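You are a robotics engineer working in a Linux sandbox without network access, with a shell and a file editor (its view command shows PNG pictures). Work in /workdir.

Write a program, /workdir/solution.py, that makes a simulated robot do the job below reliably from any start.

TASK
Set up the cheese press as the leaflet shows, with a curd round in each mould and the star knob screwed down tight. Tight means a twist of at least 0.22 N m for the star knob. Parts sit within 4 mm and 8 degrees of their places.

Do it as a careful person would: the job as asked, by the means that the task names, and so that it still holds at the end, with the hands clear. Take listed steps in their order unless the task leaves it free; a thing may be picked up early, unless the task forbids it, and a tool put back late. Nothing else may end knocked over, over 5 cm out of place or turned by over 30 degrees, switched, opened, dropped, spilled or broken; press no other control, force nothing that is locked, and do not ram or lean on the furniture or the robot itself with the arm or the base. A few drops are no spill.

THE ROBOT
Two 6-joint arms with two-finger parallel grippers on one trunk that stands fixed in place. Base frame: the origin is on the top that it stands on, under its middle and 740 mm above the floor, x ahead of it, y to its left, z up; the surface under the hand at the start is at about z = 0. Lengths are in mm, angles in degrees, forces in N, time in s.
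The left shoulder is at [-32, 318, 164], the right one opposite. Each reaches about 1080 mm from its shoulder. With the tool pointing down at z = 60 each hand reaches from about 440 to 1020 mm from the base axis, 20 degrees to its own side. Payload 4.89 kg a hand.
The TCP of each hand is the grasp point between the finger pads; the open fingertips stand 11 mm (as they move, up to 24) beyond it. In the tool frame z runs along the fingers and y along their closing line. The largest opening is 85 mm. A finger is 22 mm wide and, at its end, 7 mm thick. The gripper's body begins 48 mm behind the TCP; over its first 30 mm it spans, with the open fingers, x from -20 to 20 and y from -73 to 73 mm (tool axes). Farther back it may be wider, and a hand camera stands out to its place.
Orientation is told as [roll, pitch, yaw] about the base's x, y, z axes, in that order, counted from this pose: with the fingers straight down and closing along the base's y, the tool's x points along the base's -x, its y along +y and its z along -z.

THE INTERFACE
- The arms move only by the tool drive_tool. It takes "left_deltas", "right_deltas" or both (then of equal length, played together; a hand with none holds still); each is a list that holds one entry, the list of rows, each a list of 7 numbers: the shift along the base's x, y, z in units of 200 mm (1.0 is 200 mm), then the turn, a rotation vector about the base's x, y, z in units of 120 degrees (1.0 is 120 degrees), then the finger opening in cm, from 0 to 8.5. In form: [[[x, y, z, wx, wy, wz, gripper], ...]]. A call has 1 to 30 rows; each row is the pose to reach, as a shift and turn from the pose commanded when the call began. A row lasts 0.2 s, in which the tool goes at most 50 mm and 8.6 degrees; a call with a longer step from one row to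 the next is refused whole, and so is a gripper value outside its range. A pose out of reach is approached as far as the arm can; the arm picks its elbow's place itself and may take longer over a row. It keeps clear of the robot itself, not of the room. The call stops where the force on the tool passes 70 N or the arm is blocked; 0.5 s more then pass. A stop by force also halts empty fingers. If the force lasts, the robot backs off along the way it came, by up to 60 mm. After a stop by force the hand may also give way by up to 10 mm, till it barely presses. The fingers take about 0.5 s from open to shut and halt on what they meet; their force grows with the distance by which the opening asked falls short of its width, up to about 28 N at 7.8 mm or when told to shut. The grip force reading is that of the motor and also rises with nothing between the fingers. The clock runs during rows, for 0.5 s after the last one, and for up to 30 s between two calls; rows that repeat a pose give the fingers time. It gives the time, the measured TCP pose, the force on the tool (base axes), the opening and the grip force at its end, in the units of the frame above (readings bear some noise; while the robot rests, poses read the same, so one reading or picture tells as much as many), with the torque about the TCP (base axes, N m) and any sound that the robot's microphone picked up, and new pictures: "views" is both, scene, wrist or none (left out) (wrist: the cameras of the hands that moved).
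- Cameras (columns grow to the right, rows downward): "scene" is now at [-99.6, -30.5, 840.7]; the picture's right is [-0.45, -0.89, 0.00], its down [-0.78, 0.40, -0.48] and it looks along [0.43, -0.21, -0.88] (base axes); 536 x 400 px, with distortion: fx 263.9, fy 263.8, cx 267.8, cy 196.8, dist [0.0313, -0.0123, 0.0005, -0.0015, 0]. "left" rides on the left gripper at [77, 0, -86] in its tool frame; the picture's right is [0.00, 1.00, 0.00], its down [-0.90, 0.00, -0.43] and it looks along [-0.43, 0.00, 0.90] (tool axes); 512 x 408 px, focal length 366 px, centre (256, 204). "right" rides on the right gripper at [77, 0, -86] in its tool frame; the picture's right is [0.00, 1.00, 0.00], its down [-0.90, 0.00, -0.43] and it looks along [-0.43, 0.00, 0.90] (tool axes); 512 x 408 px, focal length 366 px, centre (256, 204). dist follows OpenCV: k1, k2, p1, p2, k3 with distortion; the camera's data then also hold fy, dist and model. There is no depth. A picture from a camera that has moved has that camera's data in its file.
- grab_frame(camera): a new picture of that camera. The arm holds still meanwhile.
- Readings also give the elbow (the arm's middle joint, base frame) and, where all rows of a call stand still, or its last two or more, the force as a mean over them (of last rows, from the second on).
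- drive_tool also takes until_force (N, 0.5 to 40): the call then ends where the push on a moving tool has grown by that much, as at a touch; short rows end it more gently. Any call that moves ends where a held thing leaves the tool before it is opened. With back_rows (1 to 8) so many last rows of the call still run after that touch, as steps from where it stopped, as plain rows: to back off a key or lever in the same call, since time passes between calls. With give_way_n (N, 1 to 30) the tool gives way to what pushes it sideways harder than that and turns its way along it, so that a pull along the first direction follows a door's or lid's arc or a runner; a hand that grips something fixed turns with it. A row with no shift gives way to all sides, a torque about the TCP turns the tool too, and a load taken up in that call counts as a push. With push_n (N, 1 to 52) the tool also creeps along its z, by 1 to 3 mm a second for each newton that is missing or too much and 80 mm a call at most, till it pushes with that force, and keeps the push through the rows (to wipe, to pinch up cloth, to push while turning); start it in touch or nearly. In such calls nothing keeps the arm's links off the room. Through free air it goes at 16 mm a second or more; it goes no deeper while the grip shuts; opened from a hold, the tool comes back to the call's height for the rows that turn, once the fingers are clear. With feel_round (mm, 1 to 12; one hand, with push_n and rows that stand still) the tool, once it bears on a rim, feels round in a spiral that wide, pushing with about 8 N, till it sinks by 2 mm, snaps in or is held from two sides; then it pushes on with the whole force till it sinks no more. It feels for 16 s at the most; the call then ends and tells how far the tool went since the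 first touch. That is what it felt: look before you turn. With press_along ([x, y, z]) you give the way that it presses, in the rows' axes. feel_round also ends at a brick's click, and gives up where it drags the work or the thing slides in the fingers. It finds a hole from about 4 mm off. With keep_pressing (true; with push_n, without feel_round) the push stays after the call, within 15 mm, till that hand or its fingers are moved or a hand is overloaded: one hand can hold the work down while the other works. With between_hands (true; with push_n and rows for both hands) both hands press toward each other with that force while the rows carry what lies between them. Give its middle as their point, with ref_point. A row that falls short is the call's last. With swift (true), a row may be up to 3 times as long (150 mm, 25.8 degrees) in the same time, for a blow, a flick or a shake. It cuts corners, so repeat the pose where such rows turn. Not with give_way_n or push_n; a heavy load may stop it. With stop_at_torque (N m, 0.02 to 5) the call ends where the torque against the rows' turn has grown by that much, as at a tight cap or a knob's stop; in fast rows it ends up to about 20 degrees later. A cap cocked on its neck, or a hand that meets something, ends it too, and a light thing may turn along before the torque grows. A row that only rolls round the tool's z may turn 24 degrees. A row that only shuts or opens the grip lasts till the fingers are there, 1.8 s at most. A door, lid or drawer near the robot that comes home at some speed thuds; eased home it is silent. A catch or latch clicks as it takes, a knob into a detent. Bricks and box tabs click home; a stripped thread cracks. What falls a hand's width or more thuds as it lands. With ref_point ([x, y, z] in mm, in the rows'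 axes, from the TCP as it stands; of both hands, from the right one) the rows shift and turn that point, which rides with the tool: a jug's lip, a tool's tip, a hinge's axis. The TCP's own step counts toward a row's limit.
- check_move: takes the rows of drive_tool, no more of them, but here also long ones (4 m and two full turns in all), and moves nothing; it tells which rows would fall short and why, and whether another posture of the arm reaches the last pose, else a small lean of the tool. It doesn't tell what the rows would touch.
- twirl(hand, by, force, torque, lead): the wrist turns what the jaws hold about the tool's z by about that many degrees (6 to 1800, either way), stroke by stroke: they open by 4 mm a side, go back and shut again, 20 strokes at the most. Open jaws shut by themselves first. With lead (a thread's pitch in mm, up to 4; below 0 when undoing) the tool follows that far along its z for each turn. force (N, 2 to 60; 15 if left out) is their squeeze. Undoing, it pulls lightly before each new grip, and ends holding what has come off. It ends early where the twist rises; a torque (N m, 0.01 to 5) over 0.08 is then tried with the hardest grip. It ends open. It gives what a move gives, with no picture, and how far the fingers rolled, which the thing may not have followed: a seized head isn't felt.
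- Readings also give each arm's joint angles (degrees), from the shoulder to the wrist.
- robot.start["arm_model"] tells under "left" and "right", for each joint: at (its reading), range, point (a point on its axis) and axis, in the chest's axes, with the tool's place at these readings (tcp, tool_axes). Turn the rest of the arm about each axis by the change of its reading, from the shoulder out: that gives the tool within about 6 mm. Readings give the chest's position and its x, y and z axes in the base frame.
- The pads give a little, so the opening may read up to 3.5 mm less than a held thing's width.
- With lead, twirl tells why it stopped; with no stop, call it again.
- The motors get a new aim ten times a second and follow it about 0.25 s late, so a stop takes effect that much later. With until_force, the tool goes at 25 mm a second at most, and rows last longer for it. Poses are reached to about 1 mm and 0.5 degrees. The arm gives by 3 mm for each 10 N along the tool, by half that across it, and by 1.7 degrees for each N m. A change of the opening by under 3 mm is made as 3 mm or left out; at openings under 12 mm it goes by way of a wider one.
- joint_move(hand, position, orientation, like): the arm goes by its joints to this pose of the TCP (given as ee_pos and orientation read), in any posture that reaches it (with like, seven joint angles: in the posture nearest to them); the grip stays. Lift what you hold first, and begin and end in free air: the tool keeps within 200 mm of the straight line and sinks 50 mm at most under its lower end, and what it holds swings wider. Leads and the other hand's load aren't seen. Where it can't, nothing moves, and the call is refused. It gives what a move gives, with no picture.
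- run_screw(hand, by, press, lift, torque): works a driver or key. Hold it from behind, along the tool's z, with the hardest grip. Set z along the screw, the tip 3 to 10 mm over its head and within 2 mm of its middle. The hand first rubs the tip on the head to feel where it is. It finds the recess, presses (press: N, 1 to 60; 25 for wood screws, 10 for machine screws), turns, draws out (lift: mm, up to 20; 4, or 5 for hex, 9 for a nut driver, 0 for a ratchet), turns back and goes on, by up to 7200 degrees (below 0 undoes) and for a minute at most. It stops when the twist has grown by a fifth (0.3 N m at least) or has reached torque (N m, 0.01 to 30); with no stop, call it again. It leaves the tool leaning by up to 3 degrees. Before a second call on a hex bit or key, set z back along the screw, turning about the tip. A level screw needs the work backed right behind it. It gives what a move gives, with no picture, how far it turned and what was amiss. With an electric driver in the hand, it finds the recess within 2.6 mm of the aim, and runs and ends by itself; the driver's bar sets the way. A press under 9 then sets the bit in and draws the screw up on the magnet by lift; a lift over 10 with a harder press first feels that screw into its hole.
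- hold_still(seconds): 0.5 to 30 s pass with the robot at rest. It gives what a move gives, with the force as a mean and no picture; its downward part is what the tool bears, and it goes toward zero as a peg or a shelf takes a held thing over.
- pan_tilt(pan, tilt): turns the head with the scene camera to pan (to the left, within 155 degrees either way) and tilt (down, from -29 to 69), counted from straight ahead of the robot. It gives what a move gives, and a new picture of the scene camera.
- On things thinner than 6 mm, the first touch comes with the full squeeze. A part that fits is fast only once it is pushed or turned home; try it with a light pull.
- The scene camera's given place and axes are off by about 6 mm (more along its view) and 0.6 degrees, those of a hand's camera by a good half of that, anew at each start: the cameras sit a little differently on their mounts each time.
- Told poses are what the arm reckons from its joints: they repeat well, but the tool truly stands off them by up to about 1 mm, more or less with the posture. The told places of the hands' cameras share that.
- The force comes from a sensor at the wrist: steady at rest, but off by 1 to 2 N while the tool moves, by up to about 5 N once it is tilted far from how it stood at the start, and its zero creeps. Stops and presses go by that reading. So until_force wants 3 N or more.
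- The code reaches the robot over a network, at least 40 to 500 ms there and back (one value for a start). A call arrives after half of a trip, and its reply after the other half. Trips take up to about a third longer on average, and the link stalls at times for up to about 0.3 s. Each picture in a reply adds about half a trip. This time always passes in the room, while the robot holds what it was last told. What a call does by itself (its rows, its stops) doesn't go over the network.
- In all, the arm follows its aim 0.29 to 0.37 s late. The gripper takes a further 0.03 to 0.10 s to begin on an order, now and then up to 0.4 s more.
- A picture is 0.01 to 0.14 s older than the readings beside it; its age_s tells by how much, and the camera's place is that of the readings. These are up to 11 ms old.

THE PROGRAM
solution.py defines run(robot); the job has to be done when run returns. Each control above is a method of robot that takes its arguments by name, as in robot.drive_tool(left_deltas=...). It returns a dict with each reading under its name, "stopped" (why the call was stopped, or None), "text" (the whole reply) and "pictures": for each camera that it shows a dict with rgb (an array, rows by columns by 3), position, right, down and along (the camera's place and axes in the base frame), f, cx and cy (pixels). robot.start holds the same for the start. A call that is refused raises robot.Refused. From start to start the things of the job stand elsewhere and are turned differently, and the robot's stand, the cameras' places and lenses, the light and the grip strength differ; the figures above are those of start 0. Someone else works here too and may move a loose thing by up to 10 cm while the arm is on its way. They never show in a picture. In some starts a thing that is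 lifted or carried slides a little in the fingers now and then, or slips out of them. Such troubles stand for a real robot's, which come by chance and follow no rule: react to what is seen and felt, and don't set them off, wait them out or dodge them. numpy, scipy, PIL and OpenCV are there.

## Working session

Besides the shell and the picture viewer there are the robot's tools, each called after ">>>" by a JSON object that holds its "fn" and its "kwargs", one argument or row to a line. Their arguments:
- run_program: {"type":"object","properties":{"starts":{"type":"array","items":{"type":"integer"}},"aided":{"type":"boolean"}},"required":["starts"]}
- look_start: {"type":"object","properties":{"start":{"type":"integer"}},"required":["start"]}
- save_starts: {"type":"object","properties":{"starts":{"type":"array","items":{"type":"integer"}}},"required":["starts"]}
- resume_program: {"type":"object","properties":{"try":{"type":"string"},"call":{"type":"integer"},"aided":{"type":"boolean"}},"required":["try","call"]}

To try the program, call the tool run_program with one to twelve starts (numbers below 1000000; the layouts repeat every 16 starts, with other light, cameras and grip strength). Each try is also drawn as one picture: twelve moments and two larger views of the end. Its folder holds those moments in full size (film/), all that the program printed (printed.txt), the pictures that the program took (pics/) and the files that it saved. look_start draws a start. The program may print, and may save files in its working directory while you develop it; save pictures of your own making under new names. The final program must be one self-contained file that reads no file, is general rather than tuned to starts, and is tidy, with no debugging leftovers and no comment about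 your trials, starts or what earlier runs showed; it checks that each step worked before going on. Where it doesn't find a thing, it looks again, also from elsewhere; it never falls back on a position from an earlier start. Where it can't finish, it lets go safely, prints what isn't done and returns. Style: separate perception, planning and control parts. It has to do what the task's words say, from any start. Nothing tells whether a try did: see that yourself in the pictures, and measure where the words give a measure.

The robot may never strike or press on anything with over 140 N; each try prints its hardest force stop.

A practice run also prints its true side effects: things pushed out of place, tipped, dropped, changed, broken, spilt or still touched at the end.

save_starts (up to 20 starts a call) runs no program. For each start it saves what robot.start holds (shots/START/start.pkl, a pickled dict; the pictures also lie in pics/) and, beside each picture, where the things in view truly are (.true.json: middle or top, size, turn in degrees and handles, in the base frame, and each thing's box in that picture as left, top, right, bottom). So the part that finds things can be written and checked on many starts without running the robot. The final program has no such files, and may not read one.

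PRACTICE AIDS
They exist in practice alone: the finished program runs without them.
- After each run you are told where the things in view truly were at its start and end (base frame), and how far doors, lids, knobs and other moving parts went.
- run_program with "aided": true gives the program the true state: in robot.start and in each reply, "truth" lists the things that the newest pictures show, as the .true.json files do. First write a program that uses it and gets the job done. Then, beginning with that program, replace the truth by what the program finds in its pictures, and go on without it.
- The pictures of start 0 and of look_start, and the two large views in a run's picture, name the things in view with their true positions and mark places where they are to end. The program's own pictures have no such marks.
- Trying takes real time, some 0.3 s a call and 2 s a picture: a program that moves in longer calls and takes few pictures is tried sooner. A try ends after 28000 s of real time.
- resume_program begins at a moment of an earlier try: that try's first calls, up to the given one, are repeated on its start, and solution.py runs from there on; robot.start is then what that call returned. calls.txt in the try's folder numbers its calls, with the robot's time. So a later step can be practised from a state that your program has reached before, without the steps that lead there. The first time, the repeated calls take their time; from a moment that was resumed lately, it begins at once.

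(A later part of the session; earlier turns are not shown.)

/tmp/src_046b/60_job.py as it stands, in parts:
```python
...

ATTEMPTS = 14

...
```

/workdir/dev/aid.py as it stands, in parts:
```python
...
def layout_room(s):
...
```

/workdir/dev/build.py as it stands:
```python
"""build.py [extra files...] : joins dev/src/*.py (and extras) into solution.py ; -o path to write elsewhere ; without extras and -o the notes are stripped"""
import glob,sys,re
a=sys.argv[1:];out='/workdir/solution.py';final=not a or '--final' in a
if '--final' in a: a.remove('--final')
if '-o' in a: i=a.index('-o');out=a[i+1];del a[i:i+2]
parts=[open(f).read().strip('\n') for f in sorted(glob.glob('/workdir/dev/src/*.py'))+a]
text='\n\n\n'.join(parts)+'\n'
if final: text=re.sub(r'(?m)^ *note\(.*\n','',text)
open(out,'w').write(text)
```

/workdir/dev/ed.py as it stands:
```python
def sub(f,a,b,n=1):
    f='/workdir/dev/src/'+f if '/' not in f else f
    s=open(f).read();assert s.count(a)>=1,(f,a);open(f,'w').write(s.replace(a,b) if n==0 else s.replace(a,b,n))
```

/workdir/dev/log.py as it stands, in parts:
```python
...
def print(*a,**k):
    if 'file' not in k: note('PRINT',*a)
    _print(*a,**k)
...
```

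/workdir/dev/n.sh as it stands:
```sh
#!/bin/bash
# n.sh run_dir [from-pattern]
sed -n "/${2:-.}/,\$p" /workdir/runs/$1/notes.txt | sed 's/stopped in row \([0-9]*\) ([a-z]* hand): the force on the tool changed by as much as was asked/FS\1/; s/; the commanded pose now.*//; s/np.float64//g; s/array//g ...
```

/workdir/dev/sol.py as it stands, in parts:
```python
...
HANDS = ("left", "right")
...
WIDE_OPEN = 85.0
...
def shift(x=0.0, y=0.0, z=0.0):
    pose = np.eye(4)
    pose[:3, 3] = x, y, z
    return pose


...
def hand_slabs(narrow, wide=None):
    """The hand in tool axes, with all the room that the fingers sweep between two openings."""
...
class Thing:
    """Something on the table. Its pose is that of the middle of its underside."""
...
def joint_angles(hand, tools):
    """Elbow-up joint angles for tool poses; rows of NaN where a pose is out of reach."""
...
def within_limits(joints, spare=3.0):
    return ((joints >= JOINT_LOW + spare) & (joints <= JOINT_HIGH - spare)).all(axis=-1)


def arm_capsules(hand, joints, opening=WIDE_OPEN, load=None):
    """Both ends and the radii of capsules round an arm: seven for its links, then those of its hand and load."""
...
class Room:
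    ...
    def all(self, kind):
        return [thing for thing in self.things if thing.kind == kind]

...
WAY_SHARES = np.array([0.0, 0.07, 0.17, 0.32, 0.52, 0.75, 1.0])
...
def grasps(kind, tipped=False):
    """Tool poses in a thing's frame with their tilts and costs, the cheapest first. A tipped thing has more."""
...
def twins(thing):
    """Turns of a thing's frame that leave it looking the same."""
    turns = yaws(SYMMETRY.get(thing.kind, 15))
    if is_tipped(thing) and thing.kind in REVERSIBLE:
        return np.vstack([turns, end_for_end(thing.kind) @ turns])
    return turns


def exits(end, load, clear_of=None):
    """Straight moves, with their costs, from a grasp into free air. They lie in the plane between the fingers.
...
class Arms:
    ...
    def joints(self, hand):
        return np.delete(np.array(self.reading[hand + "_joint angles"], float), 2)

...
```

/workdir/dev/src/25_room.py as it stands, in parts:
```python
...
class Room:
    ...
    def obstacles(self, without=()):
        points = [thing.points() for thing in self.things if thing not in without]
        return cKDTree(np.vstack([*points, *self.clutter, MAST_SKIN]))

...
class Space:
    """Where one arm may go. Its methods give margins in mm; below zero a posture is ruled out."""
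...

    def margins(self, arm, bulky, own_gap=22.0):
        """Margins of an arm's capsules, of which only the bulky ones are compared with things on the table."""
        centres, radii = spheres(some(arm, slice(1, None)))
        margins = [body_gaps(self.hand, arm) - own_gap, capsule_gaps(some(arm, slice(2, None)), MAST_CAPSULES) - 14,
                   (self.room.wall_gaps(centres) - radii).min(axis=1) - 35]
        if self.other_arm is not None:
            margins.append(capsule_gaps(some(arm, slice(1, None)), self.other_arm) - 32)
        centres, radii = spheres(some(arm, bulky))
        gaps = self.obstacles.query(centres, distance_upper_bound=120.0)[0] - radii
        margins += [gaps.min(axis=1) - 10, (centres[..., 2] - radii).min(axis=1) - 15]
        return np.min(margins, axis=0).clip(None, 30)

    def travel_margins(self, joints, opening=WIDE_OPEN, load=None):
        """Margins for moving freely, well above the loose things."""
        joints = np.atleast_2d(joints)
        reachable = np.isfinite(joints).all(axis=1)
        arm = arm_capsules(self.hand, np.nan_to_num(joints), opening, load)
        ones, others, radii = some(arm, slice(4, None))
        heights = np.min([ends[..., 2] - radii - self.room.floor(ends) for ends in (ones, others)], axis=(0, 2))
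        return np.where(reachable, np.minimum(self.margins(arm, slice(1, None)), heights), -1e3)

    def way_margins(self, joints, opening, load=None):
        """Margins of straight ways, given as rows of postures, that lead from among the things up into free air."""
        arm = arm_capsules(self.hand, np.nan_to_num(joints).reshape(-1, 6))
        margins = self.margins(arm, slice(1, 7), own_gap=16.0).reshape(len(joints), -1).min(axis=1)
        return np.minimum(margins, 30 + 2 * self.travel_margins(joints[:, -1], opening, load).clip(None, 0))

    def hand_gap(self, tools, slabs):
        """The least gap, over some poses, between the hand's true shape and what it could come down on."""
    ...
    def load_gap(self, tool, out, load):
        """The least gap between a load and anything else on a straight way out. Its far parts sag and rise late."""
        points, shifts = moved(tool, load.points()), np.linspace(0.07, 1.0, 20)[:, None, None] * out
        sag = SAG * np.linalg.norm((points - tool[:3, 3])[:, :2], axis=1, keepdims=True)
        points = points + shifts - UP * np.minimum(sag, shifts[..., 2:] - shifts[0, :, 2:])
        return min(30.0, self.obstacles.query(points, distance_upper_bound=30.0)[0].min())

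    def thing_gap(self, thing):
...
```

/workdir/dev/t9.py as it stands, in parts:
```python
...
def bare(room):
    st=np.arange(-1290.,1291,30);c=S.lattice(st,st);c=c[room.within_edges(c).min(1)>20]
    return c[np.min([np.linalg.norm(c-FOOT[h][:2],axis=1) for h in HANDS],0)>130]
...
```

```bash
cd /workdir/dev; export OMP_NUM_THREADS=1 OPENBLAS_NUM_THREADS=1; cat > t35.py <<'E'
import sys;sys.argv=sys.argv[:1]+[]
exec(open('t9.py').read())
np.set_printoptions(precision=1,suppress=True,linewidth=200)
import os
room=layout_room(int(os.environ.get('L',6)));room.bare_cells=bare(room);kind=os.environ.get('K','pan');t=room.all(kind)[0]
for hand in HANDS:
    sp=Space(room,hand,[t])
    for g in grasps(kind):
        load=Thing(kind,inverse(g.pose))
        for i,pose in enumerate(t.pose@twins(t)):
            end=pose@g.pose
            for out,cost in exits(end,load):
                tools=np.array([shift(*(s*out))@end for s in WAY_SHARES]);j=joint_angles(hand,tools)
                if not within_limits(j).all(): continue
                arm=arm_capsules(hand,j)
                m1=sp.margins(arm,slice(1,7),own_gap=16.0).min();m2=sp.travel_margins(j[-1],8,load)[0];m3=sp.travel_margins(j[-1],8)[0]
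                if m1>-10: print(hand,g.tilt,g.pose[:2,3],i,out,'way',round(m1),'top',round(m2),'top noload',round(m3),'hand',round(sp.hand_gap(tools,hand_slabs(2.3,8)),1),'load',round(sp.load_gap(end,out,load),1))
E
python3 t35.py
```

```text
left 0 [-32.  -44.9] 1 [  0.    0.  122.8] way 30 top -17 top noload 30 hand 30.0 load 27.5
left 0 [-32.  -44.9] 1 [-67.8 -52.9 122.8] way 12 top -17 top noload 14 hand 30.0 load 30.0
left 0 [-32.  -44.9] 1 [ 67.8  52.9 122.8] way 30 top -8 top noload 30 hand 30.0 load 1.9
left 0 [-32.   44.9] 0 [  0.    0.  122.8] way 12 top -17 top noload 13 hand 30.0 load 27.5
left 0 [-32.   44.9] 0 [ 67.8  52.9 122.8] way 12 top -8 top noload 30 hand 30.0 load 1.3
left 0 [-32.   44.9] 0 [-67.8 -52.9 122.8] way 12 top -17 top noload 30 hand 30.0 load 30.0
left 0 [ 32.  -44.9] 1 [  0.    0.  122.8] way 12 top -17 top noload 13 hand 30.0 load 27.5
left 0 [ 32.  -44.9] 1 [-67.8 -52.9 122.8] way 12 top -17 top noload 30 hand 30.0 load 30.0
left 0 [ 32.  -44.9] 1 [ 67.8  52.9 122.8] way 12 top -8 top noload 30 hand 30.0 load 1.3
left 0 [32.  44.9] 0 [  0.    0.  122.8] way 30 top -17 top noload 30 hand 30.0 load 27.5
left 0 [32.  44.9] 0 [ 67.8  52.9 122.8] way 30 top -8 top noload 30 hand 30.0 load 1.9
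left 0 [32.  44.9] 0 [-67.8 -52.9 122.8] way 12 top -17 top noload 14 hand 30.0 load 30.0
left -15 [-36.5 -44.9] 1 [  0.    0.  122.8] way 30 top -17 top noload 30 hand 30.0 load 27.5
left -15 [-36.5 -44.9] 1 [ 25.9  20.3 122.8] way 30 top -17 top noload 30 hand 30.0 load 16.2
left -15 [-36.5 -44.9] 1 [-35.2 -27.5 122.8] way 18 top -17 top noload 22 hand 30.0 load 30.0
left -15 [-36.5 -44.9] 1 [115.3  90.1 122.8] way 30 top 12 top noload 30 hand 30.0 load 1.0
left -15 [-36.5  44.9] 0 [  0.    0.  122.8] way 12 top -17 top noload 14 hand 30.0 load 27.4
left -15 [-36.5  44.9] 0 [-25.9 -20.3 122.8] way 12 top -17 top noload 23 hand 30.0 load 29.9
left -15 [-36.5  44.9] 0 [ 35.2  27.5 122.8] way 12 top -16 top noload 16 hand 30.0 load 9.4
left 15 [-27.5 -44.9] 1 [  0.    0.  122.8] way 22 top -17 top noload 22 hand 30.0 load 27.5
left 15 [-27.5 -44.9] 1 [-115.3  -90.1  122.8] way 11 top -12 top noload 11 hand 30.0 load 30.0
left 15 [-27.5 -44.9] 1 [ 35.2  27.5 122.8] way 22 top -16 top noload 30 hand 30.0 load 11.9
left 15 [-27.5 -44.9] 1 [-25.9 -20.3 122.8] way 14 top -17 top noload 14 hand 30.0 load 29.9
left 15 [-27.5  44.9] 0 [  0.    0.  122.8] way 13 top -17 top noload 16 hand 30.0 load 27.5
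left 15 [-27.5  44.9] 0 [115.3  90.1 122.8] way 13 top 12 top noload 30 hand 30.0 load 0.4
left 15 [-27.5  44.9] 0 [-35.2 -27.5 122.8] way 12 top -17 top noload 14 hand 30.0 load 30.0
left 15 [-27.5  44.9] 0 [ 25.9  20.3 122.8] way 13 top -17 top noload 27 hand 30.0 load 14.4
left -15 [ 27.5 -44.9] 1 [  0.    0.  122.8] way 13 top -17 top noload 16 hand 30.0 load 27.5
left -15 [ 27.5 -44.9] 1 [ 25.9  20.3 122.8] way 13 top -17 top noload 27 hand 30.0 load 14.4
left -15 [ 27.5 -44.9] 1 [-35.2 -27.5 122.8] way 12 top -17 top noload 14 hand 30.0 load 30.0
left -15 [ 27.5 -44.9] 1 [115.3  90.1 122.8] way 13 top 12 top noload 30 hand 30.0 load 0.4
left -15 [27.5 44.9] 0 [  0.    0.  122.8] way 22 top -17 top noload 22 hand 30.0 load 27.5
left -15 [27.5 44.9] 0 [-25.9 -20.3 122.8] way 14 top -17 top noload 14 hand 30.0 load 29.9
left -15 [27.5 44.9] 0 [ 35.2  27.5 122.8] way 22 top -16 top noload 30 hand 30.0 load 11.9
left -15 [27.5 44.9] 0 [-115.3  -90.1  122.8] way 11 top -12 top noload 11 hand 30.0 load 30.0
left 15 [ 36.5 -44.9] 1 [  0.    0.  122.8] way 12 top -17 top noload 14 hand 30.0 load 27.4
left 15 [ 36.5 -44.9] 1 [ 35.2  27.5 122.8] way 12 top -16 top noload 16 hand 30.0 load 9.4
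left 15 [ 36.5 -44.9] 1 [-25.9 -20.3 122.8] way 12 top -17 top noload 23 hand 30.0 load 29.9
left 15 [36.5 44.9] 0 [  0.    0.  122.8] way 30 top -17 top noload 30 hand 30.0 load 27.5
left 15 [36.5 44.9] 0 [115.3  90.1 122.8] way 30 top 12 top noload 30 hand 30.0 load 1.0
left 15 [36.5 44.9] 0 [-35.2 -27.5 122.8] way 18 top -17 top noload 22 hand 30.0 load 30.0
left 15 [36.5 44.9] 0 [ 25.9  20.3 122.8] way 30 top -17 top noload 30 hand 30.0 load 16.2
left 0 [-99.8   0. ] 1 [  0.    0.  122.8] way 30 top -17 top noload 30 hand 30.0 load 27.4
left 0 [-99.8   0. ] 1 [-52.9  67.8 122.8] way 30 top 12 top noload 30 hand 30.0 load 27.6
left 0 [99.8  0. ] 0 [  0.    0.  122.8] way 30 top -17 top noload 30 hand 30.0 load 27.4
left 0 [99.8  0. ] 0 [-52.9  67.8 122.8] way 30 top 12 top noload 30 hand 30.0 load 27.6
left 0 [99.8  0. ] 1 [  0.    0.  122.8] way -1 top -17 top noload 10 hand 30.0 load 27.4
left 0 [99.8  0. ] 1 [-52.9  67.8 122.8] way -1 top 12 top noload 30 hand 30.0 load 27.6
left -15 [-99.8  -4.5] 1 [  0.    0.  122.8] way 26 top -17 top noload 30 hand 30.0 load 27.4
left -15 [-99.8  -4.5] 1 [-20.3  25.9 122.8] way 15 top 12 top noload 15 hand 30.0 load 27.5
left -15 [-99.8  -4.5] 1 [ 27.5 -35.2 122.8] way 21 top -61 top noload 28 hand 28.1 load 27.5
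left -15 [99.8 -4.5] 0 [  0.    0.  122.8] way 28 top -17 top noload 27 hand 24.4 load 27.5
left -15 [99.8 -4.5] 0 [ 20.3 -25.9 122.8] way 11 top -49 top noload 5 hand 24.4 load 27.5
left -15 [99.8 -4.5] 0 [-27.5  35.2 122.8] way 28 top 12 top noload 30 hand 24.4 load 27.4
left -15 [99.8 -4.5] 1 [  0.    0.  122.8] way 24 top -17 top noload 30 hand 30.0 load 27.4
left -15 [99.8 -4.5] 1 [-20.3  25.9 122.8] way 24 top 12 top noload 25 hand 30.0 load 27.6
left 15 [-99.8   4.5] 0 [  0.    0.  122.8] way -5 top -17 top noload 22 hand 30.0 load 27.4
left 15 [-99.8   4.5] 0 [-20.3  25.9 122.8] way -5 top 12 top noload 25 hand 30.0 load 27.6
left 15 [-99.8   4.5] 1 [  0.    0.  122.8] way 28 top -17 top noload 27 hand 24.4 load 27.5
left 15 [-99.8   4.5] 1 [-27.5  35.2 122.8] way 28 top 12 top noload 30 hand 24.4 load 27.4
left 15 [-99.8   4.5] 1 [ 20.3 -25.9 122.8] way 11 top -49 top noload 5 hand 24.4 load 27.5
left 15 [99.8  4.5] 0 [  0.    0.  122.8] way 26 top -17 top noload 30 hand 30.0 load 27.4
left 15 [99.8  4.5] 0 [ 27.5 -35.2 122.8] way 21 top -61 top noload 28 hand 28.1 load 27.5
left 15 [99.8  4.5] 0 [-20.3  25.9 122.8] way 15 top 12 top noload 15 hand 30.0 load 27.5
```

```bash
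cd /workdir/dev; export OMP_NUM_THREADS=1 OPENBLAS_NUM_THREADS=1; python3 - <<'E'
from ed import sub
sub('src/25_room.py','''    def margins(self, arm, bulky, own_gap=22.0):''','''    def margins(self, arm, bulky, own_gap):''')
sub('src/25_room.py','''    def travel_margins(self, joints, opening=WIDE_OPEN, load=None):''','''    def travel_margins(self, joints, opening=WIDE_OPEN, load=None, own_gap=22.0):''')
sub('src/25_room.py','''np.minimum(self.margins(arm, slice(1, None)), heights), -1e3)''','''np.minimum(self.margins(arm, slice(1, None), own_gap), heights), -1e3)''')
sub('src/25_room.py','''        return np.minimum(margins, 30 + 2 * self.travel_margins(joints[:, -1], opening, load).clip(None, 0))''',
'''        at_top = self.travel_margins(joints[:, -1], opening, load, own_gap=10.0)
        return np.minimum(margins, 30 + 2 * at_top.clip(None, 0))''')
sub('src/25_room.py','''        return min(30.0, self.obstacles.query(points, distance_upper_bound=30.0)[0].min())
''','''        gap = self.obstacles.query(points, distance_upper_bound=30.0)[0].min()
        return min(30.0, gap - 0.03 * np.linalg.norm(out[:2]))
''')
E
grep -n "\.margins(" src/*; python3 build.py -o sol.py
(python3 t9.py 0 1 2 3 4 5 6 7 > /tmp/after_a.txt &  python3 t9.py 8 9 10 11 12 13 14 15 > /tmp/after_b.txt; wait); cat /tmp/after_a.txt /tmp/after_b.txt
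```

```text
src/25_room.py:85:        return np.where(reachable, np.minimum(self.margins(arm, slice(1, None), own_gap), heights), -1e3)
src/25_room.py:90:        margins = self.margins(arm, slice(1, 7), own_gap=16.0).reshape(len(joints), -1).min(axis=1)
0 7s pan:Lc0/86[30;7;52] mou:L[20;9;66] mou:L[30;9;63] cur:R[30;20;69] cur:R[12;20;65] fol:L[30;16;73] fol:R[30;20;70] bar:Lc0[30;8;63] spr:L[22;5;58] was:R15[12;9;39] kno:R15[2;30;8]>L[30;18;73]
1 7s pan:Lc0[30;7;62] mou:L[30;9;67] mou:L[30;9;63] cur:R[7;20;51] cur:R[6;20;45] fol:R[30;20;70] fol:R[30;16;69] bar:Lc0[24;8;63] spr:L[30;5;58] was:L[30;9;66] kno:R[30;18;53]
2 5s pan:Lc0[30;7;59] mou:L[30;9;67] mou:L[30;9;65] cur:R[30;20;70] cur:R15[30;20;49] fol:L[30;19;72] fol:R[30;16;70] bar:Lc0[30;8;62] spr:R[12;5;56] was:R15[13;9;47] kno:R[13;18;59]
3 6s pan:Lc0/86[12;7;53] mou:L[30;9;68] mou:L[30;9;65] cur:R[30;20;71] cur:R[30;20;64] fol:L[30;19;72] fol:R[30;16;67] bar:Lc24[30;12;27] spr:R-45.0[3;5;10] was:R[13;9;66] kno:R[30;18;70]
4 4s pan:Lc0[30;7;61] mou:L[30;9;66] mou:L[30;9;62] cur:R[30;20;71] cur:R[12;20;57] fol:R[30;20;71] fol:R[30;16;67] bar:Lc0[7;8;54] spr:L[30;5;58] was:R[18;9;65] kno:R[3;18;53]
5 5s pan:Lc0[30;7;58] mou:L[30;9;67] mou:R-15/25[22;17;48] cur:L[27;20;71] cur:R[30;20;67] fol:R[30;20;71] fol:R[30;20;70] bar:Lc0[29;8;59] spr:L[24;5;59] was:L[13;9;68] kno:R[8;18;63]
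6 6s pan:Lc0[30;7;56] mou:L[30;9;66] mou:L[25;9;59] cur:R[30;20;65] cur:R[7;20;59] fol:R[30;20;69] fol:L[30;16;54] bar:Lc0[30;8;64] spr:R[30;5;54] was:R[17;9;65] kno:L[16;18;72]
7 5s pan:Lc0[30;7;61] mou:L[30;9;66] mou:L[30;9;62] cur:R[30;20;71] cur:L[30;20;68] fol:L[30;19;73] fol:R[30;16;70] bar:Lc0[4s;8;39] spr:R[30;5;55] was:L[30;9;68] kno:R[30;18;65]
8 6s pan:Lc0[12;7;60] mou:L[30;9;65] mou:R[30;9;58] cur:L[12;20;72] cur:L[22;12;71] fol:L[30;20;72] fol:L-15/24[10;21;55] bar:Lc0[30;8;64] spr:L[18;5;58] was:R[30;9;65] kno:L[27;18;68]
9 5s pan:Lc0[30;7;61] mou:L[30;9;66] mou:L[30;9;61] cur:R[30;20;71] cur:L-15[8;12;48] fol:L[30;16;74] fol:L[30;19;73] bar:Lc0[30;8;62] spr:R[30;5;52] was:L[30;9;67] kno:R[14;18;71]
10 7s pan:Rc0[30;7;56] mou:L[30;9;67] mou:L[30;9;64] cur:R[30;20;71] cur:L[9;20;63] fol:L[20;20;73] fol:R[30;20;63] bar:Lc0[18;8;66] spr:L-30/49[11;5;31] was:R[21;9;64] kno:L[24;18;64]
11 5s pan:Rc0[30;7;55] mou:L[30;9;65] mou:L[30;9;63] cur:L[30;20;61] cur:L[30;12;55] fol:L[30;20;71] fol:L[30;16;58] bar:Lc0[30;8;64] spr:L[17;5;58] was:L[8;9;58] kno:R[23;17;63]
12 6s pan:Lc0[30;7;52] mou:L[30;9;66] mou:L[30;9;59] cur:R[12;20;71] cur:R[12;20;69] fol:R[13;20;72] fol:L[30;16;71] bar:Lc0[22;8;65] spr:L[19;5;59] was:L/65[30;9;48] kno:R[30;18;69]
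13 6s pan:Lc0[30;7;61] mou:L[30;9;67] mou:L[28;9;63] cur:R[12;20;68] cur:R[8;20;57] fol:L[30;16;72] fol:R[30;20;71] bar:Lc0[30;8;63] spr:R15[30;5;41] was:L-15[30;9;51] kno:R[7;18;61]
14 7s pan:Lc0[30;7;58] mou:L[30;9;63] mou:R[30;9;60] cur:R[30;20;62] cur:L-15[7;12;43] fol:L[30;20;72] fol:R[30;20;71] bar:Lc0[30;8;64] spr:R-45.0[6;5;17] was:L[12;9;64] kno:R[30;18;67]
15 4s pan:Lc0[30;7;62] mou:L[30;9;67] mou:L[30;9;63] cur:L[30;14;73] cur:R[30;20;69] fol:L[30;16;73] fol:R[30;20;70] bar:Lc0[13;8;65] spr:L[14;5;57] was:L-15[30;9;53] kno:R[27;18;70]
```

```bash
cd /workdir; for r in 037_start36 046_start68 043_start51 044_start57 043_start48 043_start52 041_start41; do echo "== $r"; dev/n.sh $r STEP 150 | grep -B9 -A6 "has slipped" | grep -E "plan|hover|play|held|slipped|grip" | tail -12; done
```

```text
== 037_start36
216@444 plan follower right 0 1 30 66
218@448 hover follower 4.2 [509.2 -587.9 0.6] 0.0
222@455 grip {} z 39.1 F [-0.2, -0.1, 1.5] T [0.04, -0.01, 0.02] w 23.5 33.6 
223@456 play {} z 109.5 F [0.1, -0.4, -0.2] T [0.06, 0.06, 0.01] w 14.5 0.1 stopped in row 5 (right hand): the held thing left the tool; the commanded
223@456 PRINT Setback: the right arm was stopped: stopped in row 5 (right hand): the held thing left the tool; the commanded pose is now the measured 
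225@457 held [0.12, 0.01] 16 0.12 [-1.2 -0.4 -0. ] [-0. 0. 0.] 14.5
226@459 grip {} z 130.1 F [0.1, -0.2, -1.0] T [0.04, 0.04, 0.01] w 36.3 0.0 
226@459 PRINT Setback: the follower has slipped out of the fingers.
232@466 plan follower right 0 1 30 67
234@475 hover follower 0.7 [508.6 -588.4 0.6] 0.0
== 046_start68
184@420 plan follower right 0 -1 30 67
186@424 hover follower 0.8 [606.4 -306.9 0.8] 0.0
190@432 grip {} z 39.5 F [-0.1, 0.1, 0.7] T [-0.01, -0.03, 0.0] w 23.7 30.8 
191@434 play {} z 121.2 F [0.2, 0.3, 0.1] T [-0.04, 0.04, -0.01] w 14.4 0.1 stopped in row 6 (right hand): the held thing left the tool; the commanded
191@434 PRINT Setback: the right arm was stopped: stopped in row 6 (right hand): the held thing left the tool; the commanded pose is now the measured 
193@435 held [0.09, -0.0, 0.12, 0.05] 80 0.12 [-1.1 1. -0. ] [0. -0. 0.] 14.4
194@438 grip {} z 129.2 F [0.0, 0.2, 0.6] T [-0.02, 0.01, 0.0] w 36.4 0.1 
194@438 PRINT Setback: the follower has slipped out of the fingers.
200@446 plan follower right 0 -1 30 70
202@451 hover follower 2.7 [510.3 -587.3 0.3] 0.0
== 043_start51
124@309 hover mould 64.5 [186. -20.1 -0.2] 0.0
124@309 plan mould left 0 1 30 70
126@311 hover mould 0.6 [186.5 -20.5 -0.3] 0.0
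130@320 grip {} z 51.3 F [-0.2, 0.8, 1.1] T [-0.11, 0.02, 0.0] w 58.1 25.4 
132@322 held [0.11, 0.0, 0.11, 0.03] 80 0.11 [0.5 -0.5 -0. ] [0. -0. 0.] 50.0
133@325 grip {} z 145.8 F [0.1, 0.5, 0.1] T [-0.07, 0.01, -0.02] w 67.3 0.2 
133@325 PRINT Setback: the mould has slipped out of the fingers.
137@330 plan mould left 0 1 30 68
139@334 hover mould 0.3 [208.3 -27.8 0.1] 0.0
== 044_start57
74@201 plan pan left 0 0 30 63
76@206 hover pan 1.3 [49.2 -156.4 -0.5] 0.0
80@215 grip {} z 30.1 F [0.5, 0.7, 3.3] T [-0.01, 0.03, -0.05] w 2.7 22.7 
81@216 play {} z 116.8 F [0.2, 0.3, 0.3] T [-0.04, 0.03, -0.02] w 0.0 20.6 stopped in row 6 (left hand): the held thing left the tool; the commanded p
81@216 PRINT Setback: the left arm was stopped: stopped in row 6 (left hand): the held thing left the tool; the commanded pose is now the measured one
83@218 held [0.14, 0.03, 0.13, 0.04] 80 0.14 [-0.2 0. 0. ] [-0. -0. 0.] 0.0
84@221 grip {} z 153.8 F [0.4, 0.0, -0.5] T [-0.01, 0.06, -0.02] w 8.2 0.0 
84@221 PRINT Setback: the pan has slipped out of the fingers.
90@229 plan pan left 0 0 30 62
92@233 hover pan 0.6 [55.5 -163.2 0.2] 0.0
== 043_start48
148@338 grip {} z 57.8 F [-0.4, 0.7, 0.2] T [-0.1, -0.06, 0.02] w 51.8 0.0 
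149@339 grip {} z 57.8 F [-0.5, 0.8, 0.2] T [-0.11, -0.05, 0.02] w 49.3 0.4 
150@340 grip {} z 57.9 F [-0.7, 0.8, 0.8] T [-0.1, -0.08, 0.02] w 46.4 0.8 
151@341 grip {} z 58.1 F [-0.2, 0.8, 0.8] T [-0.12, -0.04, 0.02] w 44.2 1.9 
152@343 grip {} z 58.1 F [-0.4, 1.0, 0.9] T [-0.15, -0.05, 0.03] w 44.2 1.2 
153@344 play {} z 147.2 F [-0.5, 0.9, 0.1] T [-0.12, -0.06, 0.0] w 42.9 0.0 stopped in row 5 (right hand): the held thing left the tool; the commanded
153@344 PRINT Setback: the right arm was stopped: stopped in row 5 (right hand): the held thing left the tool; the commanded pose is now the measured 
155@345 held [0.12, 0.02, 0.13, 0.05] 80 0.13 [0.7 -0. 0. ] [-0. -0. 0.] 42.9
156@348 grip {} z 147.4 F [-0.5, 0.8, 0.1] T [-0.11, -0.06, 0.0] w 57.0 0.0 
156@348 PRINT Setback: the curd has slipped out of the fingers.
160@354 plan curd right 0 -1 9 60
162@360 hover curd 2.0 [384.7 -525. 5.4] 0.3
== 043_start52
172@404 grip {} z 62.5 F [0.3, 1.4, 0.7] T [-0.2, 0.08, 0.02] w 48.9 0.1 
173@406 grip {} z 62.6 F [0.3, 1.4, 1.0] T [-0.23, 0.07, 0.02] w 46.3 0.8 
174@408 grip {} z 62.8 F [0.1, 1.6, 1.1] T [-0.24, 0.07, 0.02] w 42.8 2.6 
175@409 grip {} z 62.8 F [0.0, 1.4, 1.1] T [-0.22, 0.04, 0.02] w 42.8 2.3 
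177@411 held [0.75, 0.65, 0.76, 0.65] 6 0.76 [-0.6 -0.6 -0. ] [-0. 0. 0.] 42.8
178@413 play {} z 164.5 F [0.6, 0.4, -0.2] T [-0.08, 0.08, -0.02] w 42.0 0.2 stopped in row 6 (right hand): the held thing left the tool; the commande
178@413 PRINT Setback: the right arm was stopped: stopped in row 6 (right hand): the held thing left the tool; the commanded pose is now the measured 
179@413 held [0.09, 0.02, 0.11, 0.03] 80 0.11 [1.6 0.3 -0. ] [-0. -0. 0.] 42.0
180@417 grip {} z 164.3 F [0.2, 0.4, -0.2] T [-0.07, 0.03, -0.01] w 57.3 0.0 
180@417 PRINT Setback: the curd has slipped out of the fingers.
184@423 plan curd right 0 1 13 58
186@427 hover curd 3.3 [281.2 -574. 5.2] 0.2
== 041_start41
152@371 grip {} z 56.5 F [-0.1, 0.2, 0.2] T [-0.02, -0.01, 0.02] w 52.0 0.1 
153@372 grip {} z 56.6 F [0.3, -0.1, 0.5] T [0.03, 0.0, 0.01] w 49.3 0.3 
154@374 grip {} z 56.8 F [0.0, 0.3, 0.6] T [-0.03, 0.01, 0.02] w 46.4 0.3 
155@375 grip {} z 57.0 F [-0.2, 0.0, 1.2] T [0.03, 0.01, 0.02] w 44.0 1.5 
156@376 grip {} z 57.0 F [0.3, 0.0, 1.3] T [0.03, 0.06, 0.01] w 44.0 1.7 
157@378 play {} z 139.6 F [-0.3, 0.5, -0.3] T [-0.06, -0.04, 0.01] w 42.9 0.0 stopped in row 6 (right hand): the held thing left the tool; the command
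157@378 PRINT Setback: the right arm was stopped: stopped in row 6 (right hand): the held thing left the tool; the commanded pose is now the measured 
159@379 held [0.06, -0.03, 0.1, -0.0] 54 0.1 [1.6 0.6 0. ] [0. -0. 0.] 42.9
160@382 grip {} z 146.9 F [-0.3, -0.3, -0.1] T [0.05, -0.03, 0.0] w 57.6 0.1 
160@382 PRINT Setback: the curd has slipped out of the fingers.
164@387 plan curd left -15 -1 10 31
167@401 hover curd 2.1 [204.2 -434. 4. ] 12.3
```

```bash
cd /workdir; dev/n.sh 046_start67 "STEP bar" 230 | head -70
```

```text
225@509 STEP bar
225@509 plan bar left 0 0 30 19
225@509 rest right [-160. -22. 62. 40. 90. 115.2] -80
229@523 locate bar [[0.91, 0.91]]
229@523 hover bar 0.6 [168.8 -343.4 1. ] 0.0
231@528 text: ["left hand out of reach, approached as far as the arm can: row 16 (row 16: the arm would meet the robot's body; short by 5.0 mm and 0.0 degrees)"]
231@528 PRINT Setback: the left arm fell short.
232@530 plan bar left 0 0 30 20
235@538 locate bar [[0.91, 0.91]]
235@538 hover bar 0.2 [168.9 -343.4 0.9] 0.0
237@543 text: ["left hand out of reach, approached as far as the arm can: row 16 (row 16: the arm would meet the robot's body; short by 6.0 mm and 0.0 degrees)"]
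237@543 PRINT Setback: the left arm fell short.
238@545 plan bar left -15 0 28 30
238@545 rest right [144. -22. 62. 40. 90. 115.3] 45
238@545 PRINT A rest was left out: there is no free way for the right arm.
238@545 rest right [144. -5. 40. 35. 90. 115.3] 45
238@545 PRINT A rest was left out: there is no free way for the right arm.
238@545 rest right [144. -24. 90. 66. 90. 115.3] 45
238@545 PRINT A rest was left out: there is no free way for the right arm.
241@582 locate bar [[0.91, 0.91]]
241@582 hover bar 0.4 [168.8 -343.1 1.1] 0.0
244@587 down 0.83 [0.2 -0.3 -0. ]
245@589 grip {} z 32.3 F [1.5, 1.3, -0.2] T [-0.12, 0.24, -0.06] w 33.9 23.6 
247@591 held [0.82, 0.72, 0.82, 0.72] 6 0.82 [-0.3 -1. 0.1] [-0.1 0. -0.2] 33.9
249@594 held [0.88, 0.78, 0.88, 0.78] 6 0.88 [-0.2 0.1 0.1] [0. 0. 0.] 33.9
249@594 guide base 0.84 [-0.7 0.2 0.5]
249@594 guide follower 0.83 [0.9 -1.5 0.3]
249@594 guide follower 0.75 [-1.2 -1.8 0.5]
252@598 held [0.88, 0.78, 0.88, 0.78] 6 0.88 [1. 0.1 -0.2] [-0. -0. -0.1] 33.9
254@602 lowered 59.5 0.2
255@605 lowered 10.0 -0.3
256@607 lowered 0.0 1.2
257@608 grip {} z 144.9 F [1.1, 0.4, -0.5] T [-0.05, 0.12, -0.03] w 44.4 0.1 
259@610 placed 1 0.88 [0.2 -1. 0.8] [-0.3 -0.3 -0.2] [0.96]
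259@610 STEP spring
259@610 plan spring right push [32.5 -32.5 0. ] 2 2
259@610 rest left [0. -5. 40. 35. 90. 18.8] 37
263@628 locate spring [[0.7, 0.7], [0.94, 0.73], [0.6, 0.47], [0.6, 0.52], [0.56, 0.5]]
263@628 hover spring 4.9 [390.8 -437.5 9.7] 90.0
263@628 plan spring right -45.0 0 3 8
265@634 locate spring [[0.6, 0.6], [0.79, 0.65], [0.5, 0.35], [0.66, 0.54], [0.37, 0.26]]
265@634 hover spring 4.2 [390.5 -438.9 9.7] 90.0
265@634 plan spring right -45.0 0 3 5
267@638 locate spring [[0.67, 0.67], [0.52, 0.38], [0.82, 0.68], [0.76, 0.64], [0.53, 0.41]]
267@638 hover spring 0.4 [390.2 -438.7 9.7] 90.0
269@644 text: ["right hand out of reach, approached as far as the arm can: row 19 (row 19: the arm would meet the robot's body; short by 7.0 mm and 0.0 degrees)"]
269@644 PRINT Setback: the right arm fell short.
270@646 plan spring right push [-34.4 30.6 0. ] 3 3
273@656 locate spring [[0.71, 0.71], [0.82, 0.68], [0.71, 0.57], [0.47, 0.34], [0.71, 0.59]]
273@656 hover spring 2.0 [391.5 -437.6 9.7] 90.0
277@668 plan spring left push [35.1 -29.7 0. ] 2 2
277@668 rest right [0. -22. 62. 40. 90. -73.3] -71
280@682 locate spring [[0.68, 0.68], [0.91, 0.72], [0.62, 0.53], [0.72, 0.64], [0.55, 0.47]]
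280@682 hover spring 7.0 [363.6 -417.8 9.7] 90.0
280@682 plan spring right 45.0 0 5 4
280@682 rest left [0. -5. 40. 35. 90. 21.] -82
283@696 locate spring [[0.68, 0.68], [0.7, 0.56], [0.72, 0.63], [0.73, 0.65], [0.59, 0.53]]
283@696 hover spring 2.8 [361.6 -416.6 9.7] 90.0
285@701 text: ["right hand out of reach, approached as far as the arm can: row 12 (row 12: the arm would meet the robot's body; short by 6.0 mm and 0.0 degrees)"]
285@701 PRINT Setback: the right arm fell short.
286@702 plan spring left 45.0 0 3 5
286@702 rest right [-112. -5. 40. 35. 90. -120.] -11
289@714 locate spring [[0.82, 0.82], [0.98, 0.81], [0.67, 0.56], [0.74, 0.65], [0.73, 0.66]]
289@714 hover spring 2.8 [360.3 -418.7 9.7] 90.0
289@714 plan spring left 45.0 0 5 17
291@718 locate spring [[0.8, 0.8], [0.89, 0.75], [0.79, 0.68], [0.65, 0.55], [0.75, 0.65]]
291@718 hover spring 2.9 [362.2 -416.6 9.7] 90.0
294@724 down 0.87 [-0.1 0.5 0.7]
295@726 grip {} z 26.5 F [-0.3, -0.2, -1.3] T [-0.02, 0.05, 0.06] w 19.5 19.0 
297@728 held [0.67, 0.48, 0.84, 0.65] 6 0.84 [-1. 0.5 -1. ] [-0. -0. -0.] 19.5
```

```bash
cd /workdir/dev; sed -i 's/^ATTEMPTS = 14/ATTEMPTS = 20/' src/60_job.py; python3 build.py log.py; python3 -c "import ast;ast.parse(open('/workdir/solution.py').read())"; cp -r src /tmp/src_047
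```

```text
(no output)
```

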